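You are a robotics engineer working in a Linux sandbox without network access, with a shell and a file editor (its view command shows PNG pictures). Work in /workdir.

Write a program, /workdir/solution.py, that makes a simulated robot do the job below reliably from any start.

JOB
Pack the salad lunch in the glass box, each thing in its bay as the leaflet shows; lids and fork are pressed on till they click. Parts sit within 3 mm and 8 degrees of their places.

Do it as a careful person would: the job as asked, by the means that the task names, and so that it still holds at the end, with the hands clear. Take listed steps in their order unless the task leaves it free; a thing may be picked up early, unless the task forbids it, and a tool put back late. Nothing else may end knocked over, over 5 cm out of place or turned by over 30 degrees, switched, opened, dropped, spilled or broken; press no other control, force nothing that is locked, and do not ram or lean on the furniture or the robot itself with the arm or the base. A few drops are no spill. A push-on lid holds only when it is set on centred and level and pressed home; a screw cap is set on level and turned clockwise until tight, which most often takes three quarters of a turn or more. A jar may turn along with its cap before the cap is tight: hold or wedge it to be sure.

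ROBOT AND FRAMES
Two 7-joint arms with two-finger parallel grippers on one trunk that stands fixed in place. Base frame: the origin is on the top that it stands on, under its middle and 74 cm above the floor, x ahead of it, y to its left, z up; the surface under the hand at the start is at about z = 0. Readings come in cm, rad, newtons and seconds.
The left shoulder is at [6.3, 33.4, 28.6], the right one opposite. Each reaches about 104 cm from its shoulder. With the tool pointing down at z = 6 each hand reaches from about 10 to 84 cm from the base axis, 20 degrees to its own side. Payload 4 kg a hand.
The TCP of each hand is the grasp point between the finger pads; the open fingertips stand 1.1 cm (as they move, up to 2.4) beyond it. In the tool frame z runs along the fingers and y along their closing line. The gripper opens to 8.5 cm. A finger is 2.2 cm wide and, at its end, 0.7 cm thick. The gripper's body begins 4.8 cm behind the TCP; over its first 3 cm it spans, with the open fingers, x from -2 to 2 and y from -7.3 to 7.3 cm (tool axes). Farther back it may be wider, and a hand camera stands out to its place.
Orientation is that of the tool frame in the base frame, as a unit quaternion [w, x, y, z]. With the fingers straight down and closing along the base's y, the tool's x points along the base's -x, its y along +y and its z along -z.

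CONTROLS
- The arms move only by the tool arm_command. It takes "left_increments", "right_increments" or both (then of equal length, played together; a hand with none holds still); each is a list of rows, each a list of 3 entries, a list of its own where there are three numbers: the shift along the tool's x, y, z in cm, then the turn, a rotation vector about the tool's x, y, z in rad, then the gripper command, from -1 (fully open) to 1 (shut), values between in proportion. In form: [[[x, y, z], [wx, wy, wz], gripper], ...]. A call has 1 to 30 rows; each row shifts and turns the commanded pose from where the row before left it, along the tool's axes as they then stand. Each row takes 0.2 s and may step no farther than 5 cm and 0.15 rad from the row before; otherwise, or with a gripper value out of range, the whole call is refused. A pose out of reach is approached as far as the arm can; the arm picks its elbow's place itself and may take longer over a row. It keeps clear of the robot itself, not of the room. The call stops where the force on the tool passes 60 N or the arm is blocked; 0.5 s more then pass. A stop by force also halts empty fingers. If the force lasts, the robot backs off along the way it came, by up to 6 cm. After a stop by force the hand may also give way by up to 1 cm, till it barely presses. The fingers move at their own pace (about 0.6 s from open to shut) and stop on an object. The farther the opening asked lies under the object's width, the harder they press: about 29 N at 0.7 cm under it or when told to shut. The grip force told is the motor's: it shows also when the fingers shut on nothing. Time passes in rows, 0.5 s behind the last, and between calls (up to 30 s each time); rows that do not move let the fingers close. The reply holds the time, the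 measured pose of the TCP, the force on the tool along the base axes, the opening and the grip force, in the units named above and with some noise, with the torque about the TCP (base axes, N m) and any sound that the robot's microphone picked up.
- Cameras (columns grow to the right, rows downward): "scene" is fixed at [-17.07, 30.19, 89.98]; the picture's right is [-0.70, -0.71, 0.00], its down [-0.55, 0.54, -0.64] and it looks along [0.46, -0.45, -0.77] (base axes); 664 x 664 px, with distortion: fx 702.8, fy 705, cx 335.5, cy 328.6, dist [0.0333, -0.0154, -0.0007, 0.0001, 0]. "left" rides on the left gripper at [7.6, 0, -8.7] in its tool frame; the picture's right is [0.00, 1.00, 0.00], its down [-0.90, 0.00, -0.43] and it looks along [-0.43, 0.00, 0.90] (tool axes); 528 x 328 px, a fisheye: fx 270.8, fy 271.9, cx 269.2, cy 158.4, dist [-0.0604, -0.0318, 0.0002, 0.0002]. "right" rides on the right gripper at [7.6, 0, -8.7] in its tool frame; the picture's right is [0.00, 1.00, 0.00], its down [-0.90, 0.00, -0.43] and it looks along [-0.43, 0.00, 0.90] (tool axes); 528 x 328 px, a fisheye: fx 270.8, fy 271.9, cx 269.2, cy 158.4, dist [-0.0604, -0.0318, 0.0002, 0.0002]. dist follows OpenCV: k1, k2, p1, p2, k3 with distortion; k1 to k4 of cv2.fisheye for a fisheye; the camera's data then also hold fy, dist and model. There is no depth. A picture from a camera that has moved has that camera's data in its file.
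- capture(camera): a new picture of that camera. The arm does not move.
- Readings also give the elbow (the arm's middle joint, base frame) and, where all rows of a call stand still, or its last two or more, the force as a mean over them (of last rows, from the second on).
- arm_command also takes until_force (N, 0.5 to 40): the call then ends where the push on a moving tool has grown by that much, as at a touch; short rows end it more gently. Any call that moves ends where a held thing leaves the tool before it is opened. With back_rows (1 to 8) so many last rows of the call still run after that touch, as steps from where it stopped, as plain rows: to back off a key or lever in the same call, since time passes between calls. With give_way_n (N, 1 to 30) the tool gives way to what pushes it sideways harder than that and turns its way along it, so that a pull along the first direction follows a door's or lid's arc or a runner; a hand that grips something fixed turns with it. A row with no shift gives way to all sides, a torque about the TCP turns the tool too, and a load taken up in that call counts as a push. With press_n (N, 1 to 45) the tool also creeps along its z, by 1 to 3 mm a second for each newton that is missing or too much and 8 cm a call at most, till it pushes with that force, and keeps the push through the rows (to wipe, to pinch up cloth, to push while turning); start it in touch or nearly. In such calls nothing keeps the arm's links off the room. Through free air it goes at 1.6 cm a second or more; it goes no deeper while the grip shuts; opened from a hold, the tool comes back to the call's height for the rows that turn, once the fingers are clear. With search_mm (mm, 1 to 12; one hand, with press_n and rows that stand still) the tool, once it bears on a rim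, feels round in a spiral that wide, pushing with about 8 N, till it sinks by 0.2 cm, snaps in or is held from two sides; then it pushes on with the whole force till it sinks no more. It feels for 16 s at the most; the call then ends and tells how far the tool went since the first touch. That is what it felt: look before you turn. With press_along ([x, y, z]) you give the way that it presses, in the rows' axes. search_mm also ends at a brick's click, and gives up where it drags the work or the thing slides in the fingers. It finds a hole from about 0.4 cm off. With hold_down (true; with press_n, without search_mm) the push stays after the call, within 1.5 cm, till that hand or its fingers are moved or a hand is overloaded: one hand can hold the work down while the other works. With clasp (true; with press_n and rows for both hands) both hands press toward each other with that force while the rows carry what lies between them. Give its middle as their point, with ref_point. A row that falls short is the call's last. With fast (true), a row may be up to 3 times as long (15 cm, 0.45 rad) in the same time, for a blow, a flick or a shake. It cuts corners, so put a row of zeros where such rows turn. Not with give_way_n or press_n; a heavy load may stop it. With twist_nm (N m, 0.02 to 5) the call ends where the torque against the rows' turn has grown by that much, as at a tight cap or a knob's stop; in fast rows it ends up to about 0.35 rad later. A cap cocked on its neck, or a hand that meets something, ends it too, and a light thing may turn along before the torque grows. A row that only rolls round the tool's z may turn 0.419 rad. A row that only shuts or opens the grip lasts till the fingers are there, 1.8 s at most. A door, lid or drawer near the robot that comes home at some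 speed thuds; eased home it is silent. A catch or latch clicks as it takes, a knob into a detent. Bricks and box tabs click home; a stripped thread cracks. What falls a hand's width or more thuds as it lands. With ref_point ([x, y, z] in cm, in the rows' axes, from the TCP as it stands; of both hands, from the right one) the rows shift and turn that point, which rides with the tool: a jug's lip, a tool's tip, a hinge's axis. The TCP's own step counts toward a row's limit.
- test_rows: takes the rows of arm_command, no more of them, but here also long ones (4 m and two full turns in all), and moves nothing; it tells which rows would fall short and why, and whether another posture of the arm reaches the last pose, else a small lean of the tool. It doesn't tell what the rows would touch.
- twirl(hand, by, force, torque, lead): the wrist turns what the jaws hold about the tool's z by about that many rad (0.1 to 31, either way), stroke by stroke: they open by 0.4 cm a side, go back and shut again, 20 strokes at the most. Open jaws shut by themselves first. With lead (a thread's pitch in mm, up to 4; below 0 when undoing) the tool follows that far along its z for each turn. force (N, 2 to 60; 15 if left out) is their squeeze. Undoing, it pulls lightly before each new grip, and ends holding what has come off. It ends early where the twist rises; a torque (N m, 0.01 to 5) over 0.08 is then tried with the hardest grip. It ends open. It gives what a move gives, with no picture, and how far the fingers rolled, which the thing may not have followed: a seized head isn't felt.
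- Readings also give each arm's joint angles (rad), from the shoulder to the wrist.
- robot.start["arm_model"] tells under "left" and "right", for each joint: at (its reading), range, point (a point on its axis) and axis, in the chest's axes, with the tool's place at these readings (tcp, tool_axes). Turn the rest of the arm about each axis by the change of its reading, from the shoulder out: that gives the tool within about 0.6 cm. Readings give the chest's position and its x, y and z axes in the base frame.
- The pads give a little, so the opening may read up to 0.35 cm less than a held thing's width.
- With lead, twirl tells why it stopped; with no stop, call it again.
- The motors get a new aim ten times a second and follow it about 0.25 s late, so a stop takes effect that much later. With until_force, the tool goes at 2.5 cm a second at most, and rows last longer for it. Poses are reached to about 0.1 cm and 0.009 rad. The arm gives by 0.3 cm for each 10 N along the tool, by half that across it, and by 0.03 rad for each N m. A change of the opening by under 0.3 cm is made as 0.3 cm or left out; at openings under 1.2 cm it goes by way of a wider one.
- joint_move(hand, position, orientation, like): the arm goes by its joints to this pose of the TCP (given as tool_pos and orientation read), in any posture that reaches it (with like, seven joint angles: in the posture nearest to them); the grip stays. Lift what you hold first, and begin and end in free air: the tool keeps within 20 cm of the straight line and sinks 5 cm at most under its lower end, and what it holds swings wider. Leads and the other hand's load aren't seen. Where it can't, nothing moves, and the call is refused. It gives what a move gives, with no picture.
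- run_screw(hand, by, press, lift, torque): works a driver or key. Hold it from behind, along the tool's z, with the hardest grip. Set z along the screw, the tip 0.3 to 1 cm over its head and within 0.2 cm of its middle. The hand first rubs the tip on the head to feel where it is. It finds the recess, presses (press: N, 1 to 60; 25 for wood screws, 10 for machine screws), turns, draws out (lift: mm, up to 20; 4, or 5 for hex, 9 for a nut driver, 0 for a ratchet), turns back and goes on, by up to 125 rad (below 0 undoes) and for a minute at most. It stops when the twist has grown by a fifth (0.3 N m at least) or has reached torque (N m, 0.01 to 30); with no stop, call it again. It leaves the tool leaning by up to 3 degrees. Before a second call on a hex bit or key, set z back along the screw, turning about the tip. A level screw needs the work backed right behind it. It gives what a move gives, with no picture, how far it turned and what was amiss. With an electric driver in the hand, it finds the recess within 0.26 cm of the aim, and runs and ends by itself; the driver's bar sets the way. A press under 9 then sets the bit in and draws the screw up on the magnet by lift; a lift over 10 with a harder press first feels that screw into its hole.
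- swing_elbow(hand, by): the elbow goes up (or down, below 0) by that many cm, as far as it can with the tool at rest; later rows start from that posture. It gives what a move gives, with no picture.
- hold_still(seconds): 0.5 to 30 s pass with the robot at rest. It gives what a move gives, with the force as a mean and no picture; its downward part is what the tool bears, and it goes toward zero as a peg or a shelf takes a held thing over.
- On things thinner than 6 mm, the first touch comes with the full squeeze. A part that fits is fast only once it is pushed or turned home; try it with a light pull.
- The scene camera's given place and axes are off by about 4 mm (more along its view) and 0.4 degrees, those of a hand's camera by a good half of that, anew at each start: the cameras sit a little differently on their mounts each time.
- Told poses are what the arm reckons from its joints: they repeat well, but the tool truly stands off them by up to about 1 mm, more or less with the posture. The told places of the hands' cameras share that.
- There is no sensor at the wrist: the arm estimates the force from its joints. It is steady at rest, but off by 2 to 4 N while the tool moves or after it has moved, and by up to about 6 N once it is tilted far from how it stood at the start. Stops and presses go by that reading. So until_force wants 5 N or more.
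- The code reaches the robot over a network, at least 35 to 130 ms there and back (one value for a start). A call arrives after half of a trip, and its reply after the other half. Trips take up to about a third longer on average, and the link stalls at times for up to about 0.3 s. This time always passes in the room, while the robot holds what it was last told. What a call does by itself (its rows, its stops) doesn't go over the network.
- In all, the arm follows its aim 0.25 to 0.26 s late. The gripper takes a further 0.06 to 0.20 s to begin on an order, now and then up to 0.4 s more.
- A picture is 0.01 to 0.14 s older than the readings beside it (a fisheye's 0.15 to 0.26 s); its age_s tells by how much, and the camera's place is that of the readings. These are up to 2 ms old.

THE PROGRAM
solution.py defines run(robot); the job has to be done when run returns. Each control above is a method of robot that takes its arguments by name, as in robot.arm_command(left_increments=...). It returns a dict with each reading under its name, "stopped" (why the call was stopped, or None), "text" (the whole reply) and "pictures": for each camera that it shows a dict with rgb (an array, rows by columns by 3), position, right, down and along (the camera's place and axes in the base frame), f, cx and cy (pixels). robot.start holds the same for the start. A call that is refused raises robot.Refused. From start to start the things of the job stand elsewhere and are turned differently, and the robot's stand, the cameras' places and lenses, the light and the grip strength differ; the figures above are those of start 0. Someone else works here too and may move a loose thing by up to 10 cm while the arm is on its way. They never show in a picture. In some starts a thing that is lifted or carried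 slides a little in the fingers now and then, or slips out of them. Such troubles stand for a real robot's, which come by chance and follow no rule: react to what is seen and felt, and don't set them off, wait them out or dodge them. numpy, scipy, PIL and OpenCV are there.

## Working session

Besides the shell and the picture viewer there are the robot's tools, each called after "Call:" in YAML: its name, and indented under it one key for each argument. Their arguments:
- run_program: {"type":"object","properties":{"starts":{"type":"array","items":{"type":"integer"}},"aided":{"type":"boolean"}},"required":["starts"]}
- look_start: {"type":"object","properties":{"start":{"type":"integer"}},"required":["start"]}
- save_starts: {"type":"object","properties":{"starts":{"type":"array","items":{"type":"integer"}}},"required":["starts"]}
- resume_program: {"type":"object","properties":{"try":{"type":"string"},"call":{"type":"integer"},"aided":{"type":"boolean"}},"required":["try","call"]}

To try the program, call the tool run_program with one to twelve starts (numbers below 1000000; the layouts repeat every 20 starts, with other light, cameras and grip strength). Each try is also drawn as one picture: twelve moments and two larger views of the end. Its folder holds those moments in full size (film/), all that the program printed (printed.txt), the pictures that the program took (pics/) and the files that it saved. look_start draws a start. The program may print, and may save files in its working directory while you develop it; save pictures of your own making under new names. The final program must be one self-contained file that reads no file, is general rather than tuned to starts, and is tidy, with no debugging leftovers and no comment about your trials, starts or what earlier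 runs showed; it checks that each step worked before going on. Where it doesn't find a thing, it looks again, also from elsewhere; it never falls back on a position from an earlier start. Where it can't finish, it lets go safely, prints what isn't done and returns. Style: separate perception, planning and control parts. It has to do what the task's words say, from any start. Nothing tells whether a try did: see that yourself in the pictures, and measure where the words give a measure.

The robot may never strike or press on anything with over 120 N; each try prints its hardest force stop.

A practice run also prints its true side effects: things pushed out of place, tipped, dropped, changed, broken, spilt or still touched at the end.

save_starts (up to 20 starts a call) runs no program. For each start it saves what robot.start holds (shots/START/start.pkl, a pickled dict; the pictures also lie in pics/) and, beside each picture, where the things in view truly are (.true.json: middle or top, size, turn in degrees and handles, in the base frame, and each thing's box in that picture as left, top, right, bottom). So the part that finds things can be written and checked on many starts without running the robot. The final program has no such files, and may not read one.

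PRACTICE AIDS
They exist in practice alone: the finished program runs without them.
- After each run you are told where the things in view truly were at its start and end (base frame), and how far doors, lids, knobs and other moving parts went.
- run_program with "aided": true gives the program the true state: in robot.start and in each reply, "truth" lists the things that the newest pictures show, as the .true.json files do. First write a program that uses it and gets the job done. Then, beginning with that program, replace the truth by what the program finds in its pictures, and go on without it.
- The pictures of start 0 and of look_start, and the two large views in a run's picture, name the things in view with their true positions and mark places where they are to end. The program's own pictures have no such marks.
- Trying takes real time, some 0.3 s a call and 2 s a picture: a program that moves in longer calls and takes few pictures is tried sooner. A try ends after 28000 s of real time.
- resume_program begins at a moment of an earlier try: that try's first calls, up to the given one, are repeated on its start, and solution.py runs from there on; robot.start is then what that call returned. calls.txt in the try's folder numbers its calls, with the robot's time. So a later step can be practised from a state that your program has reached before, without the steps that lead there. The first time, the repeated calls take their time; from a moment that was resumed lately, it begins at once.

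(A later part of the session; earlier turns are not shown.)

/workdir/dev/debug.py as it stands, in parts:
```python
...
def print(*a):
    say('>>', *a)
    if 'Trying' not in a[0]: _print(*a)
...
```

```bash
cd /workdir/dev; cat >> u8.py <<'EOF'
for n,A in (('fork measured',M),('fork last look',G),('lid measured',L0),('lid followed',L)):
    A=np.array(A); print(n,'along',np.sort(A[:,0]).round(2)[[0,1,2,3,5,10,len(A)//2,-11,-6,-4,-3,-2,-1]],'rms',np.sqrt(np.mean(A[abs(A[:,0])<.4]**2,0)).round(3))
EOF
python3 u8.py | tail -4; grep -h "fork" ../runs/041_start81/log.txt ../runs/045_start113/log.txt | cut -c1-150; grep -H "follow box lid True" ../runs/0[45]*/log.txt | grep -E "err \[[^]]*0\.[2-9]" | cut -c1-150
```

```text
lid measured along [-0.16 -0.13 -0.12 -0.11 -0.09 -0.08 -0.02  0.06  0.08  0.09  0.1   0.13
  0.19] rms [0.074 0.08 ]
lid followed along [-0.48 -0.13 -0.13 -0.09 -0.08 -0.06 -0.01  0.04  0.07  0.09  0.1   0.11
  0.13] rms [0.058 0.059]
#471 measure fork True [83, 84] (0.7, 224) [25.78 34.69  1.65] err [-0.12 -0.01 -0.05] y0 t0/0
#471 plan fork left  w1.4 final cost 1.5+0.0+1.2 lean 32/32 open 3.4/2.1 0.5s
#476 >> Trying again, since the fork has moved.
#484 measure fork False [86, 87] (0.09, 233) [25.78 34.69  1.65] err [-5.22  6.59 -0.05] y6 t0/0
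#484 measure fork True [87] (0.57, 114) [31.77 32.02  1.19] err [ 0.77  3.92 -0.51] y-179 t38/0
#490 measure fork True [87, 88, 89] (0.53, 327) [31.8  31.77  1.65] err [ 0.8   3.67 -0.05] y180 t0/0
#490 plan fork left  w1.4 final cost 1.5+0.7+1.2 lean 32/32 open 3.4/2.1 0.8s
#522 measure fork True [92, 93] (0.65, 193) [32.19 -1.13  8.43] err [-0.01 -0.03  0.23] y0 t35/0
#528 measure fork True [92, 93, 94, 95] (0.69, 372) [32.23 -1.13  8.25] err [ 0.03 -0.03  0.05] y0 t0/0
#528 plan fork left  w1.4 final cost 1.4+0.3+0.9 lean 0/0 open 3.4/2.1 2.3s
#558 measure fork True [98, 99] (0.66, 170) [28.22 -1.76  8.2 ] err [ 0.02  0.04 -0.  ] y-0 t0/0
#463 measure fork True [81, 82] (0.69, 212) [19.02 33.05  1.65] err [ 0.02 -0.05 -0.05] y0 t0/0
#463 plan fork right  w1.4 final cost 0.6+0.4+0.4 lean 0/0 open 3.4/2.1 0.3s
#488 search fork True [84, 85, 86] [19.12 32.9   1.65] err [ 0.12 -0.2  -0.05] y0 t0/0
#498 measure fork True [87, 88] (0.7, 211) [18.98 33.01  1.65] err [-0.02 -0.09 -0.05] y0 t0/0
#498 plan fork right  w1.4 final cost 0.3+0.4+1.1 lean 0/0 open 3.4/2.1 0.4s
#530 measure fork True [91, 92] (0.67, 166) [26.1  -4.51  8.2 ] err [ 0.1  -0.11  0.  ] y0 t0/0
../runs/041_start81/log.txt:#505   follow box lid True [91] (0.45, 40) err [ 0.46  0.13 -0.  ] y-0 t0/0
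```

```bash
cd /workdir/dev; ls parts; wc -l parts/*; grep -n "def \|^class " parts/70_job.py parts/43_grasps.py
```

```text
10_geometry.py
12_robotmodel.py
14_things.py
20_views.py
22_fit.py
23_search.py
25_world.py
41_paths.py
43_grasps.py
60_hand.py
70_job.py
   169 parts/10_geometry.py
   114 parts/12_robotmodel.py
   147 parts/14_things.py
   114 parts/20_views.py
   128 parts/22_fit.py
   289 parts/23_search.py
   157 parts/25_world.py
   144 parts/41_paths.py
   357 parts/43_grasps.py
   143 parts/60_hand.py
   541 parts/70_job.py
  2303 total
parts/70_job.py:13:class Job:
parts/70_job.py:14:    def __init__(self, robot):
parts/70_job.py:20:    def other(self, hand):
parts/70_job.py:23:    def side_costs(self, penalty):
parts/70_job.py:27:    def plan(self, thing, place, failures, penalty):
parts/70_job.py:37:    def forget_balks(self):
parts/70_job.py:41:    def obstacles(self, hand):
parts/70_job.py:48:    def way_to(self, hand, stop):
parts/70_job.py:51:    def travel(self, hand, stop):
parts/70_job.py:58:    def park(self, hand):
parts/70_job.py:63:    def take_turn(self, side):
parts/70_job.py:69:    def rise(self, hand):
parts/70_job.py:77:    def survey(self, spots, height=50):
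parts/70_job.py:88:    def look_round(self, hand, target, count, distance, slants, used=None):
parts/70_job.py:105:    def find(self, things, views):
parts/70_job.py:114:    def get_ready(self):
parts/70_job.py:131:    def calibrate(self, hand):
parts/70_job.py:143:    def looker(self, thing, preferred):
parts/70_job.py:145:        def cost(side):
parts/70_job.py:149:    def locate(self, hand, thing):
parts/70_job.py:165:    def find_anew(self, thing, views):
parts/70_job.py:173:    def check_neighbours(self, thing, views):
parts/70_job.py:182:    def pick(self, hand, thing, move):
parts/70_job.py:211:    def hand_over(self, giver, meeting):
parts/70_job.py:228:    def check_hold(self, hand):
parts/70_job.py:236:    def set_down(self, hand, move, goals, place):
parts/70_job.py:258:    def lower(self, hand, goal, site, final):
parts/70_job.py:293:    def let_go(self, hand, opening):
parts/70_job.py:298:    def lift_off(self, hand):
parts/70_job.py:302:    def relocate_box(self, hand):
parts/70_job.py:312:    def touch_top(self, thing, depth, slack):
parts/70_job.py:322:    def clicks(self):
parts/70_job.py:325:    def press_home(self, thing):
parts/70_job.py:336:    def drag(self, thing):
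parts/70_job.py:348:    def push(self, thing, failures):
parts/70_job.py:367:    def point_at(self, hand, site, height, slack):
parts/70_job.py:374:    def carry(self, thing, move, goals, place, failures):
parts/70_job.py:390:    def put_aside(self, hand):
parts/70_job.py:406:    def recover(self):
parts/70_job.py:423:    def goal_of(self, place, thing=None):
parts/70_job.py:429:    def sits(self, thing, place):
parts/70_job.py:439:    def choose(self, place):
parts/70_job.py:445:    def advance(self, thing, place, failures):
parts/70_job.py:473:    def make_room(self, thing, goals):
parts/70_job.py:487:    def pack(self, thing, place):
parts/70_job.py:505:    def inspect(self):
parts/70_job.py:514:    def run(self):
parts/70_job.py:528:    def withdraw(self):
parts/70_job.py:540:def run(robot):
parts/43_grasps.py:62:def both_ways(angles):
parts/43_grasps.py:67:def grasps(kind):
parts/43_grasps.py:81:def alike_poses(kind, pose):
parts/43_grasps.py:88:def swept_hand(width):
parts/43_grasps.py:96:def hands_apart(first, second):
parts/43_grasps.py:103:class Planner:
parts/43_grasps.py:106:    def __init__(self, world, thing, failures=(), without=None):
parts/43_grasps.py:114:    def site(self, side, pose, grasp, taking):
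parts/43_grasps.py:122:    def fit_hand(self, side, pose, tool, width, taking):
parts/43_grasps.py:152:    def fit_arm(self, side, tool, high):
parts/43_grasps.py:163:    def fit_fingers(self, tool, way, width, taking, solids, own):
parts/43_grasps.py:179:    def best_drop(self, side, grasp, goals):
parts/43_grasps.py:184:    def best_move(self, pose, goals, side_costs):
parts/43_grasps.py:196:    def meeting(self, side, first, second):
parts/43_grasps.py:218:    def best_handover(self, pose, goals):
parts/43_grasps.py:235:    def resting_poses(self, axes, count=2):
parts/43_grasps.py:259:    def next_move(self, goals, side_costs):
parts/43_grasps.py:276:    def pressing_site(self, side):
parts/43_grasps.py:292:    def body(self, shrink):
parts/43_grasps.py:298:    def clear_shifts(self):
parts/43_grasps.py:319:    def starts_behind(self, way):
parts/43_grasps.py:336:    def pushing_site(self, side, shift):
parts/43_grasps.py:352:    def best_push(self):
```

```bash
cd /workdir/dev; cat parts/70_job.py
```

```text
# =============================================================================================
# The job
# =============================================================================================

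SURVEYS = [((44, 22), (29, 22), (14, 22)), ((40, 40), (24, 42), (36, 2), (18, 6))]
PLACE_TOLERANCE, TURN_TOLERANCE = 0.2, 5 * DEG
NUDGES = [(0, 0), (0.18, 0), (-0.18, 0), (0, 0.18), (0, -0.18)]
ATTEMPTS = 20


class Job:
    def __init__(self, robot):
        self.hands = {side: Hand(robot, side) for side in SIDES}
        self.world, self.active, self.done, self.unsure = World(), self.hands["left"], [], False

    # ---- moving -----------------------------------------------------------------------------

    def other(self, hand):
        return self.hands[OTHER_SIDE[hand.side]]

    def side_costs(self, penalty):
        """What it costs to use each hand, with a penalty for changing hands."""
        return {side: penalty * (hand is not self.active) for side, hand in self.hands.items()}

    def plan(self, thing, place, failures, penalty):
        """The next move for a thing and its goals; if it can be, not for a hand that has found no way."""
        astray = thing.kind is POT_LID and not thing.clicked and self.world.in_box(thing)
        goals = [] if astray else alike_poses(thing.kind, self.goal_of(place, thing))
        planner, costs = Planner(self.world, thing, failures), self.side_costs(penalty)
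        fewest = min(hand.balks for hand in self.hands.values())
        willing = {side: cost for side, cost in costs.items() if self.hands[side].balks == fewest}
        move = planner.next_move(goals, willing)
        return move if move or willing == costs else planner.next_move(goals, costs), goals

    def forget_balks(self):
        for hand in self.hands.values():
            hand.balks = 0

    def obstacles(self, hand):
        """What the hand has to keep clear of on its ways through the air."""
        other = self.other(hand)
        tall = [solid for solid in self.world.solids(hand.thing, other.thing) if solid.corners()[:, 2].max() > 7]
        unseen = LEAFLET_ZONE if self.world.one(LEAFLET).pose is None else []
        return CLUTTER + MAST + list(COLUMNS.values()) + tall + unseen + other.bulk()

    def way_to(self, hand, stop):
        return route(hand.side, hand.joints, stop, hand.points(), self.obstacles(hand), hand.trail)

    def travel(self, hand, stop):
        stops = self.way_to(hand, stop)
        if stops is None:
            raise NoWay("there is no clear way for the arm")
        for each in stops:
            hand.jump(each)

    def park(self, hand):
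        stop = parking_stop(hand.side)
        if math.dist(hand.pose[:3, 3], stop.tool[:3, 3]) > 1:
            self.travel(hand, stop)

    def take_turn(self, side):
        """The hand of this side, once the other one is out of the way."""
        self.park(self.hands[OTHER_SIDE[side]])
        self.active = self.hands[side]
        return self.active

    def rise(self, hand):
        """Straight up, till the hand and its load are above all that stands on the table."""
        missing = CARRYING_HEIGHT - transform(hand.pose, hand.points())[:, 2].min()
        if missing > 0.5:
            hand.slide(shifted(hand.aim, UP * missing))

    # ---- looking ----------------------------------------------------------------------------

    def survey(self, spots, height=50):
        """Views from high above, by both hands."""
        views = []
        for side in sorted(SIDES, key=lambda side: self.hands[side] is not self.active):
            hand = self.take_turn(side)
            hand.set_opening(FULLY_OPEN)
            for x, y in spots:
                self.travel(hand, survey_stop(side, x, y * OUTWARD[side], height))
                views.append(hand.look())
        return views

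    def look_round(self, hand, target, count, distance, slants, used=None):
        """Views of a point from several sides, other than those used so far."""
        used = [] if used is None else used
        for extra in (0, 4, 9):
            stops = viewpoints(hand.side, target, distance + extra, slants, hand.points(), self.obstacles(hand))
            if len(stops) > count:
                break
        views = []
        while stops and len(views) < count:
            used.append(next_azimuth(stops, used, hand.joints))
            with contextlib.suppress(NoWay):
                self.travel(hand, stops.pop(used[-1]))
                views.append(hand.look())
        if len(views) < count:
            raise NoWay("the hand cannot look at that place")
        return views

    def find(self, things, views):
        """Search the views, and then new ones from elsewhere, till these things are all found."""
        for spots in (None, SURVEYS[1], SURVEYS[0]):
            views = views + self.survey(spots, 42) if spots else views
            things = [thing for thing in things if not (views and self.world.search(thing, views))]
            if not things:
                break
        return things

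    def get_ready(self):
        """Find everything, and learn from the box how the cameras sit on the hands."""
        world = self.world
        self.take_turn(min(SIDES, key=lambda side: self.hands[side].pose[1, 3] * OUTWARD[side]))
        views = self.survey(SURVEYS[0])
        for hand in self.hands.values():
            hand.camera.balance([view for view in views if view.camera is hand.camera])
        if world.box in self.find([world.one(LEAFLET), world.one(BOX_LID), world.box], views):
            raise Trouble("the box is not to be found")
        if world.box.pose[1, 0] > 0:
            world.box.pose = world.box.pose @ level(0, 0, 0, math.pi)
        for side in sorted(SIDES, key=lambda side: self.hands[side] is not self.active):
            views += self.calibrate(self.take_turn(side))
        self.find([thing for thing in world.things if thing is not world.box], views)
        world.rails = [DIVIDER_RAIL.placed(level(*thing.middle[:2], BOARD_TOP, yaw_of(thing.pose)))
                       for thing in world.known() if thing.kind in DIVIDERS]

    def calibrate(self, hand):
        box = self.world.box
        for _ in range(3):
            views = self.look_round(hand, box.middle - UP * 1.5, 5, 27, (24, 34, 14))
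            found = calibrate(hand.camera, box.pose, views, self.world.covers(box))
            if found.score > 0.6:
                self.world.put(box, found.pose)
                return views
            hand.camera.offset[:] = 0
            self.find([box], views[-2:])
        raise Trouble("the box cannot be measured")

    def looker(self, thing, preferred):
        """The hand with which to look at a thing."""
        def cost(side):
            return self.hands[side].balks, max(reach_to(side, thing.middle), HANDY), side != preferred
        return self.take_turn(min(SIDES, key=cost))

    def locate(self, hand, thing):
        """Measure a thing closely, and make sure that its neighbours are still where they were."""
        world, used = self.world, []
        hand.set_opening(FULLY_OPEN)
        distance = 20 + 0.3 * thing.kind.size[0]
        slants = (14, 24, 34) if world.in_box(thing) else (24, 34, 14)
        views = self.look_round(hand, thing.middle, 2, distance, slants, used)
        agreed = world.measure(thing, views)
        if agreed and tilt_of(thing.pose) > 8 * DEG or not agreed and world.measure(thing, views[-1:]):
            views = views[-1 - agreed:] + self.look_round(hand, thing.middle, 2, distance + 2, (34, 24, 14), used)
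            agreed = world.measure(thing, views)
        if not agreed:
            self.find_anew(thing, views[-1:])
            raise Trouble(f"the {thing.kind.name} is not where it was")
        self.check_neighbours(thing, views)

    def find_anew(self, thing, views):
        """Search for a thing that is not where it seemed to be, and do not be misled there twice."""
        seemed, thing.handled = thing.middle, False
        if self.find([thing], views):
            thing.pose = None
        elif math.dist(seemed, thing.middle) < 1:
            thing.mistakes.append(seemed)

    def check_neighbours(self, thing, views):
        world = self.world
        loose = [other for other in world.known(thing) if not other.packed and other.kind is not LEAFLET
                 and math.dist(other.middle, thing.middle) < 25]
        gone = [other for other in loose if not world.follow(other, views)]
        self.find(gone, views)

    # ---- handling ---------------------------------------------------------------------------

    def pick(self, hand, thing, move):
        """Take the thing, after a last look from just above it."""
        site, kind = move.pick, thing.kind
        hand.set_opening(site.opening)
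        self.travel(hand, site.high)
        if not hand.feel(site.near, 1.0):
            raise Trouble("the fingers met something above the thing")
        spread = STILL * (2, 2, 1, 1, 1, 1.5)
        seen = refit(kind, thing.pose, [hand.look()], self.world.covers(thing), spread, (9, 6, 4, 3, 2))
        if seen.count > WELL_SEEN and seen.score < POOR_FIT:
            raise Trouble(f"the {kind.name} has moved")
        if seen.score > GOOD_FIT:
            thing.pose = seen.pose
        tool = thing.pose @ move.grasp.tool
        fingers = transform(tool, finger_points(move.grasp.width))
        flat = kind in DIVIDERS and gap(fingers, 0.0, self.world.floors()) < 0.4
        hand.slide(shifted(tool, site.near[:3, 3] - site.tool[:3, 3]))
        if not hand.feel(tool, 0.3, 0.45 if flat else 0.25):
            raise Trouble(f"the fingers met something beside the {kind.name}")
        if flat:
            hand.slide(shifted(tool, 0.25 * UP))
            hand.set_opening(move.grasp.width + 0.5)
            hand.touch_down()
        if not hand.close_on(thing, move.grasp):
            hand.set_opening(site.opening)
            raise Trouble(f"the fingers missed the {kind.name}")
        hand.slide(site.near, 0.6)
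        hand.slide(site.high.tool, 1.2)

    def hand_over(self, giver, meeting):
        """Pass the held thing to the other hand in the air. Returns that hand."""
        taker, thing, grasp = self.other(giver), giver.thing, meeting.grasp
        self.travel(giver, meeting.giver)
        thing.pose = giver.pose @ giver.held
        taker.set_opening(grasp.width + TAKING_SPARE)
        self.travel(taker, meeting.taker)
        leaver, width = taker, grasp.width
        try:
            if not (taker.feel(thing.pose @ grasp.tool, 0.7) and taker.close_on(thing, grasp)):
                raise Trouble(f"the {thing.kind.name} did not pass from hand to hand")
            giver.thing, leaver, width, self.active = None, giver, giver.width, taker
        finally:
            leaver.set_opening(width + TAKING_SPARE)
            leaver.slide(leaver.aim @ frame(-STAND_OFF * UP), 1.0)
        return self.take_turn(taker.side)

    def check_hold(self, hand):
        """Make sure that the hand still holds its thing. Returns whether the box is where it was."""
        thing, view = hand.thing, hand.look()
        if not hand.holds():
            raise Trouble(f"the {thing.kind.name} has slipped out")
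        thing.pose = hand.pose @ hand.held
        return self.world.follow(self.world.one(BOX_LID) if thing.kind is FORK else self.world.box, [view])

    def set_down(self, hand, move, goals, place):
        """Bring the held thing to a goal. With a place, the goals follow what holds that place."""
        thing, site, goal = hand.thing, move.drop, move.goal
        for _ in range(3):
            self.travel(hand, site.high)
            hand.slide(site.near, 1.0)
            before = self.goal_of(place, thing) if place else np.eye(4)
            if self.check_hold(hand):
                goal = (self.goal_of(place, thing) if place else np.eye(4)) @ inverse(before) @ goal
                if self.lower(hand, goal, site, place is not None):
                    return
                self.rise(hand)
            else:
                self.rise(hand)
                self.relocate_box(hand)
            grasp = Grasp(inverse(hand.held), hand.width)
            goals = alike_poses(thing.kind, self.goal_of(place, thing)) if place else goals
            site, goal = Planner(self.world, thing).best_drop(hand.side, grasp, goals)
            if site is None:
                break
        raise Trouble(f"the {thing.kind.name} does not go into its place")

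    def lower(self, hand, goal, site, final):
        """Lower the held thing onto its goal, press it home if it clicks there, and let go.

        A thing that has slid down in the fingers meets its support early; soft ones slide back.
        A pot lid is left lying on its pot, since pressing it in the grip would drag the pot aside.
        """
        thing = hand.thing
        tool, clicks = goal @ inverse(hand.held), hand.clicks
        seating = final and thing.kind in CLICKING and not thing.clicked
        pressing = seating and thing.kind is not POT_LID
        hand.slide(shifted(tool, UP * (site.near[2, 3] - site.tool[2, 3])))
        if final and thing.kind is SHORT_DIVIDER:
            inward = 0.2 * unit((self.world.box.middle - goal[:3, 3]) * (1, 1, 0))
            hand.slide(shifted(tool, UP * 7.0 + inward))
            if not (hand.feel(shifted(tool, UP * 5.3 + inward), 0.2) and hand.feel(shifted(tool, UP * 5.0), 0.1)):
                return False
        early = 0.55 if seating else 1.6
        for nudge in NUDGES if final and thing.kind not in SOFT else NUDGES[:1]:
            aim = shifted(tool, goal[:3, :2] @ nudge)
            if any(nudge):
                hand.slide(shifted(aim, UP * (hand.pose[2, 3] - tool[2, 3] + 0.5)))
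            if hand.feel(shifted(aim, UP * early), 0.3, 0.05):
                break
        else:
            return False
        hand.feel(shifted(aim, UP * (0.03 if thing.kind in SOFT else -0.6)), 0.1, 0.75)
        if pressing and hand.pose[2, 3] < aim[2, 3] - 0.4:
            return False
        if pressing and hand.clicks == clicks:
            hand.press_down((10, 15, 19, 23, 27), 0.25)
        thing.pose, thing.handled, thing.presses = goal, True, 0
        self.let_go(hand, site.opening)
        thing.clicked |= seating and hand.clicks > clicks
        return True

    def let_go(self, hand, opening):
        hand.thing = None
        hand.set_opening(opening)
        self.lift_off(hand)

    def lift_off(self, hand):
        hand.slide(shifted(hand.aim, UP * 4), 0.8)
        self.rise(hand)

    def relocate_box(self, hand):
        box = self.world.box
        for _ in range(2):
            views = self.look_round(hand, box.middle, 2, 30, (14, 24))
            hand.thing.pose = hand.pose @ hand.held
            if self.world.measure(box, views):
                return
            self.world.search(box, views)
        raise Trouble("the box is not where it was")

    def touch_top(self, thing, depth, slack):
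        """Set the shut fingertips of a hand on the middle of a thing. Returns that hand."""
        planner, costs, thing.presses = Planner(self.world, thing), self.side_costs(0.3), thing.presses + 1
        sites = {side: site for side in SIDES if (site := planner.pressing_site(side))}
        if not sites:
            raise Trouble(f"the fingers cannot get at the {thing.kind.name}")
        hand, thing.handled = self.take_turn(min(sites, key=lambda side: sites[side].cost + costs[side])), False
        self.point_at(hand, sites[hand.side], -depth, slack)
        return hand

    def clicks(self):
        return sum(hand.clicks for hand in self.hands.values())

    def press_home(self, thing):
        """Press on the middle of a thing till it clicks."""
        clicks = self.clicks()
        try:
            hand = self.touch_top(thing, 0.7, 0.85 if thing.kind is POT_LID else 1.2)
            if self.clicks() == clicks:
                hand.press_down((15, 22, 29, 36), 0.5)
            self.lift_off(hand)
        finally:
            thing.clicked = self.clicks() > clicks

    def drag(self, thing):
        """Draw a pot or its lid, if wedged in the box, toward the middle of its bay. Returns whether it was tried."""
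        if thing.kind not in (*POTS, POT_LID) or not self.world.in_box(thing) or thing.presses > 2:
            return False
        bays = [self.goal_of(place)[:3, 3] for place in LEAFLET_STEPS if place.kind in SOFT + POTS]
        way = min(((bay - thing.middle) * (1, 1, 0) for bay in bays), key=np.linalg.norm)
        hand, clicks, self.unsure = self.touch_top(thing, 1.4, 2.2), self.clicks(), True
        hand.slide(shifted(hand.aim, unit(way) * min(np.linalg.norm(way), 2.5)), 0.25, 2 * TOUCH)
        self.lift_off(hand)
        thing.clicked |= thing.kind is POT_LID and self.clicks() > clicks
        return True

    def push(self, thing, failures):
        """Shift a loose thing to where the fingers have room for it. Returns whether there is a way to."""
        push = None if thing.clicked else Planner(self.world, thing, failures).best_push()
        if push is None:
            return False
        hand, tool, thing.misses = self.take_turn(push.side), push.site.tool, 0
        failures.append(tool)
        self.point_at(hand, push.site, 0.25, 0.2)
        if gap(transform(tool, finger_points(0)), 0.0, self.world.floors()) < 0.2:
            hand.touch_down()
            hand.slide(shifted(hand.aim, 0.08 * UP))
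        start, way = hand.aim, unit(push.shift)
        hand.slide(shifted(start, push.shift + 0.5 * way), 0.4, TOUCH)
        gone = (hand.pose - start)[:3, 3] @ way
        thing.pose, thing.handled = shifted(thing.pose, way * max(gone - 0.5, 0)), False
        hand.slide(shifted(hand.aim, 0.2 * UP - way * min(gone, 0.4)))
        self.lift_off(hand)
        return True

    def point_at(self, hand, site, height, slack):
        """Bring the shut fingertips down to a height over a site, or to a touch within the slack."""
        hand.set_opening(0)
        self.travel(hand, site.high)
        if not (hand.feel(site.near, 1.0) and hand.feel(shifted(site.tool, UP * height), 0.1, slack)):
            raise Trouble("the fingertips met something on their way down")

    def carry(self, thing, move, goals, place, failures):
        """Make a move. It is the last one for the thing if it ends at one of the goals."""
        hand, thing.origin = self.take_turn(move.side), thing.pose
        failures.append(move.pick.tool)
        thing.misses += 1
        self.pick(hand, thing, move)
        failures.pop()
        thing.misses = 0
        if move.meeting:
            failures.append(move.drop.tool)
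            hand = self.hand_over(hand, move.meeting)
            failures.pop()
        final = any(move.goal is goal for goal in goals)
        self.set_down(hand, move, goals if final else [move.goal], place if final else None)
        self.forget_balks()

    def put_aside(self, hand):
        """Leave the held thing where it came from, or at a free spot, or else right below."""
        thing, grasp = hand.thing, Grasp(inverse(hand.held), hand.width)
        planner = Planner(self.world, thing)
        for goals in ([thing.origin], planner.resting_poses(np.eye(3)), planner.resting_poses(thing.origin[:3, :3])):
            site, goal = planner.best_drop(hand.side, grasp, goals)
            if site and self.way_to(hand, site.high):
                self.travel(hand, site.high)
                hand.slide(site.near, 1.0)
                if self.lower(hand, goal, site, False):
                    return
                break
        hand.feel(shifted(hand.aim, -UP * transform(hand.pose, hand.points())[:, 2].min()), 0.4)
        thing.pose = hand.pose @ hand.held
        self.let_go(hand, hand.width + 1.2)

    def recover(self):
        """After trouble: come up clear of the things, and empty the hand or look for what it lost."""
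        hand, thing = self.active, self.active.thing
        if thing and not hand.holds():
            x, y, _ = transform(hand.pose @ hand.held, thing.kind.middle)
            hand.thing, thing.pose, thing.handled, thing.mistakes = None, None, False, []
            thing.dropped, self.unsure = True, self.unsure or self.world.box.outside(x, y) < 8
            hand.set_opening(hand.width + 0.7)
            self.rise(hand)
            hand.set_opening(FULLY_OPEN)
            self.find([thing], self.look_round(self.take_turn(hand.side), np.array([x, y, 2]), 3, 32, (14, 24, 34)))
        self.rise(hand)
        if hand.thing:
            self.put_aside(self.take_turn(hand.side))

    # ---- the steps --------------------------------------------------------------------------

    def goal_of(self, place, thing=None):
        """Where a place is now. A pot lid that has clicked on takes its pot to the pot's own place."""
        if thing and thing.clicked and place.holder in POTS:
            return self.goal_of(next(step for step in LEAFLET_STEPS if step.kind is place.holder)) @ place.pose
        return self.world.one(place.holder).pose @ place.pose

    def sits(self, thing, place):
        """Whether the thing was last seen at its place. A pot lid that lies level near by is on its pot."""
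        kind, goal = thing.kind, self.goal_of(place, thing)
        off = transform(inverse(goal), thing.middle) - kind.middle
        turns = [np.linalg.norm(difference(pose, thing.pose)[3:]) for pose in alike_poses(kind, goal)]
        turn = min(turns) if kind.period else tilt_of(thing.pose)
        slack = 3 if thing.clicked and kind is not POT_LID else 1
        reach = 1.0 if kind is POT_LID and not thing.clicked else slack * PLACE_TOLERANCE
        return np.linalg.norm(off[:2]) < reach and abs(off[2]) < slack * 0.35 and turn < slack * TURN_TOLERANCE

    def choose(self, place):
        """Of the things of its kind that are still loose, the one to put at a place."""
        things = [thing for thing in self.world.things if thing.kind is place.kind and not thing.packed]
        return min(things, key=lambda thing: math.dist(thing.middle, self.world.box.middle)
                   if thing.pose is not None else math.inf)

    def advance(self, thing, place, failures):
        """Look at the thing and do the next thing that it needs. Returns True if it needs nothing."""
        if thing.pose is None and self.find([thing], []):
            raise Trouble(f"the {thing.kind.name} is not to be found")
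        if self.unsure and not self.world.in_box(thing):
            self.inspect()
        near_place = math.dist(thing.pose[:3, 3], self.goal_of(place)[:3, 3]) < 1
        rough = None if near_place else self.plan(thing, place, failures, 0.1)[0]
        self.locate(self.looker(thing, rough.side if rough else self.active.side), thing)
        if self.sits(thing, place):
            if thing.kind not in CLICKING or thing.clicked:
                return True
            if thing.presses < 2:
                self.press_home(thing)
                return False
            if thing.kind is FORK:
                # Its two faces look alike, but it clicks in only with the right one up.
                thing.pose = FORK.turned(thing.pose, about_x(math.pi))
        move, goals = self.plan(thing, place, failures, 0.7)
        self.unsure |= not goals
        if thing.dropped and thing.misses >= 2 and self.push(thing, failures):
            return False
        if move:
            self.carry(thing, move, goals, place, failures)
        elif not (self.make_room(thing, goals) or self.push(thing, failures) or self.drag(thing)):
            raise Trouble(f"the {thing.kind.name} cannot be gripped where it is")
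        return False

    def make_room(self, thing, goals):
        """Move a loose neighbour to a free spot if it keeps the fingers from the thing."""
        world, costs = self.world, dict.fromkeys(SIDES, 0)
        for other in sorted(world.known(thing), key=lambda other: other.outside(*thing.middle[:2])):
            if other.packed or other.kind in FIXTURES + DIVIDERS or other.outside(*thing.middle[:2]) > 11:
                continue
            if Planner(world, thing, without=other).next_move(goals, costs):
                self.locate(self.looker(other, self.active.side), other)
                planner = Planner(world, other)
                if move := planner.best_move(other.pose, planner.resting_poses(np.eye(3)), costs):
                    self.carry(other, move, [], None, [])
                    return True
        return False

    def pack(self, thing, place):
        failures, last_trouble = [], f"the {thing.kind.name} does not stay at its place"
        thing.packed = False
        self.forget_balks()
        for _ in range(ATTEMPTS):
            try:
                self.recover()
                if self.advance(thing, place, failures):
                    thing.packed = True
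                    if thing.kind is BOX_LID and thing.pose[:3, 0] @ self.world.box.pose[:3, 0] < 0:
                        thing.pose = thing.pose @ level(0, 0, 0, math.pi)
                    return
            except Trouble as trouble:
                last_trouble = trouble
                self.active.balks += isinstance(trouble, NoWay)
                print(f"Trying again, since {trouble}.")
        raise DeadEnd(str(last_trouble))

    def inspect(self):
        """Something has gone astray at the open box: see again to the food and the pots in it."""
        self.unsure = False
        covered = [place.holder for _, place in self.done if place.kind is POT_LID]
        if not self.world.one(BOX_LID).packed:
            for thing, place in self.done:
                if thing.kind not in DIVIDERS + tuple(covered):
                    self.pack(thing, place)

    def run(self):
        try:
            self.get_ready()
            for place in LEAFLET_STEPS:
                thing = self.choose(place)
                self.pack(thing, place)
                self.done.append((thing, place))
            print("The lunch is packed.")
        except (Trouble, DeadEnd) as trouble:
            missing = [place.kind.name for thing, place in self.done if not thing.packed]
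            missing += [place.kind.name for place in LEAFLET_STEPS[len(self.done):]]
            print(f"Giving up, since {trouble}. Not packed: {', '.join(missing)}.")
        self.withdraw()

    def withdraw(self):
        """Let go of all, and take the hands clear."""
        for hand in (self.active, self.other(self.active)):
            try:
                self.rise(hand)
                if hand.thing and hand.holds():
                    self.put_aside(hand)
                self.park(hand)
            except Trouble as trouble:
                print(f"The {hand.side} hand stays where it is, since {trouble}.")


def run(robot):
    Job(robot).run()
```

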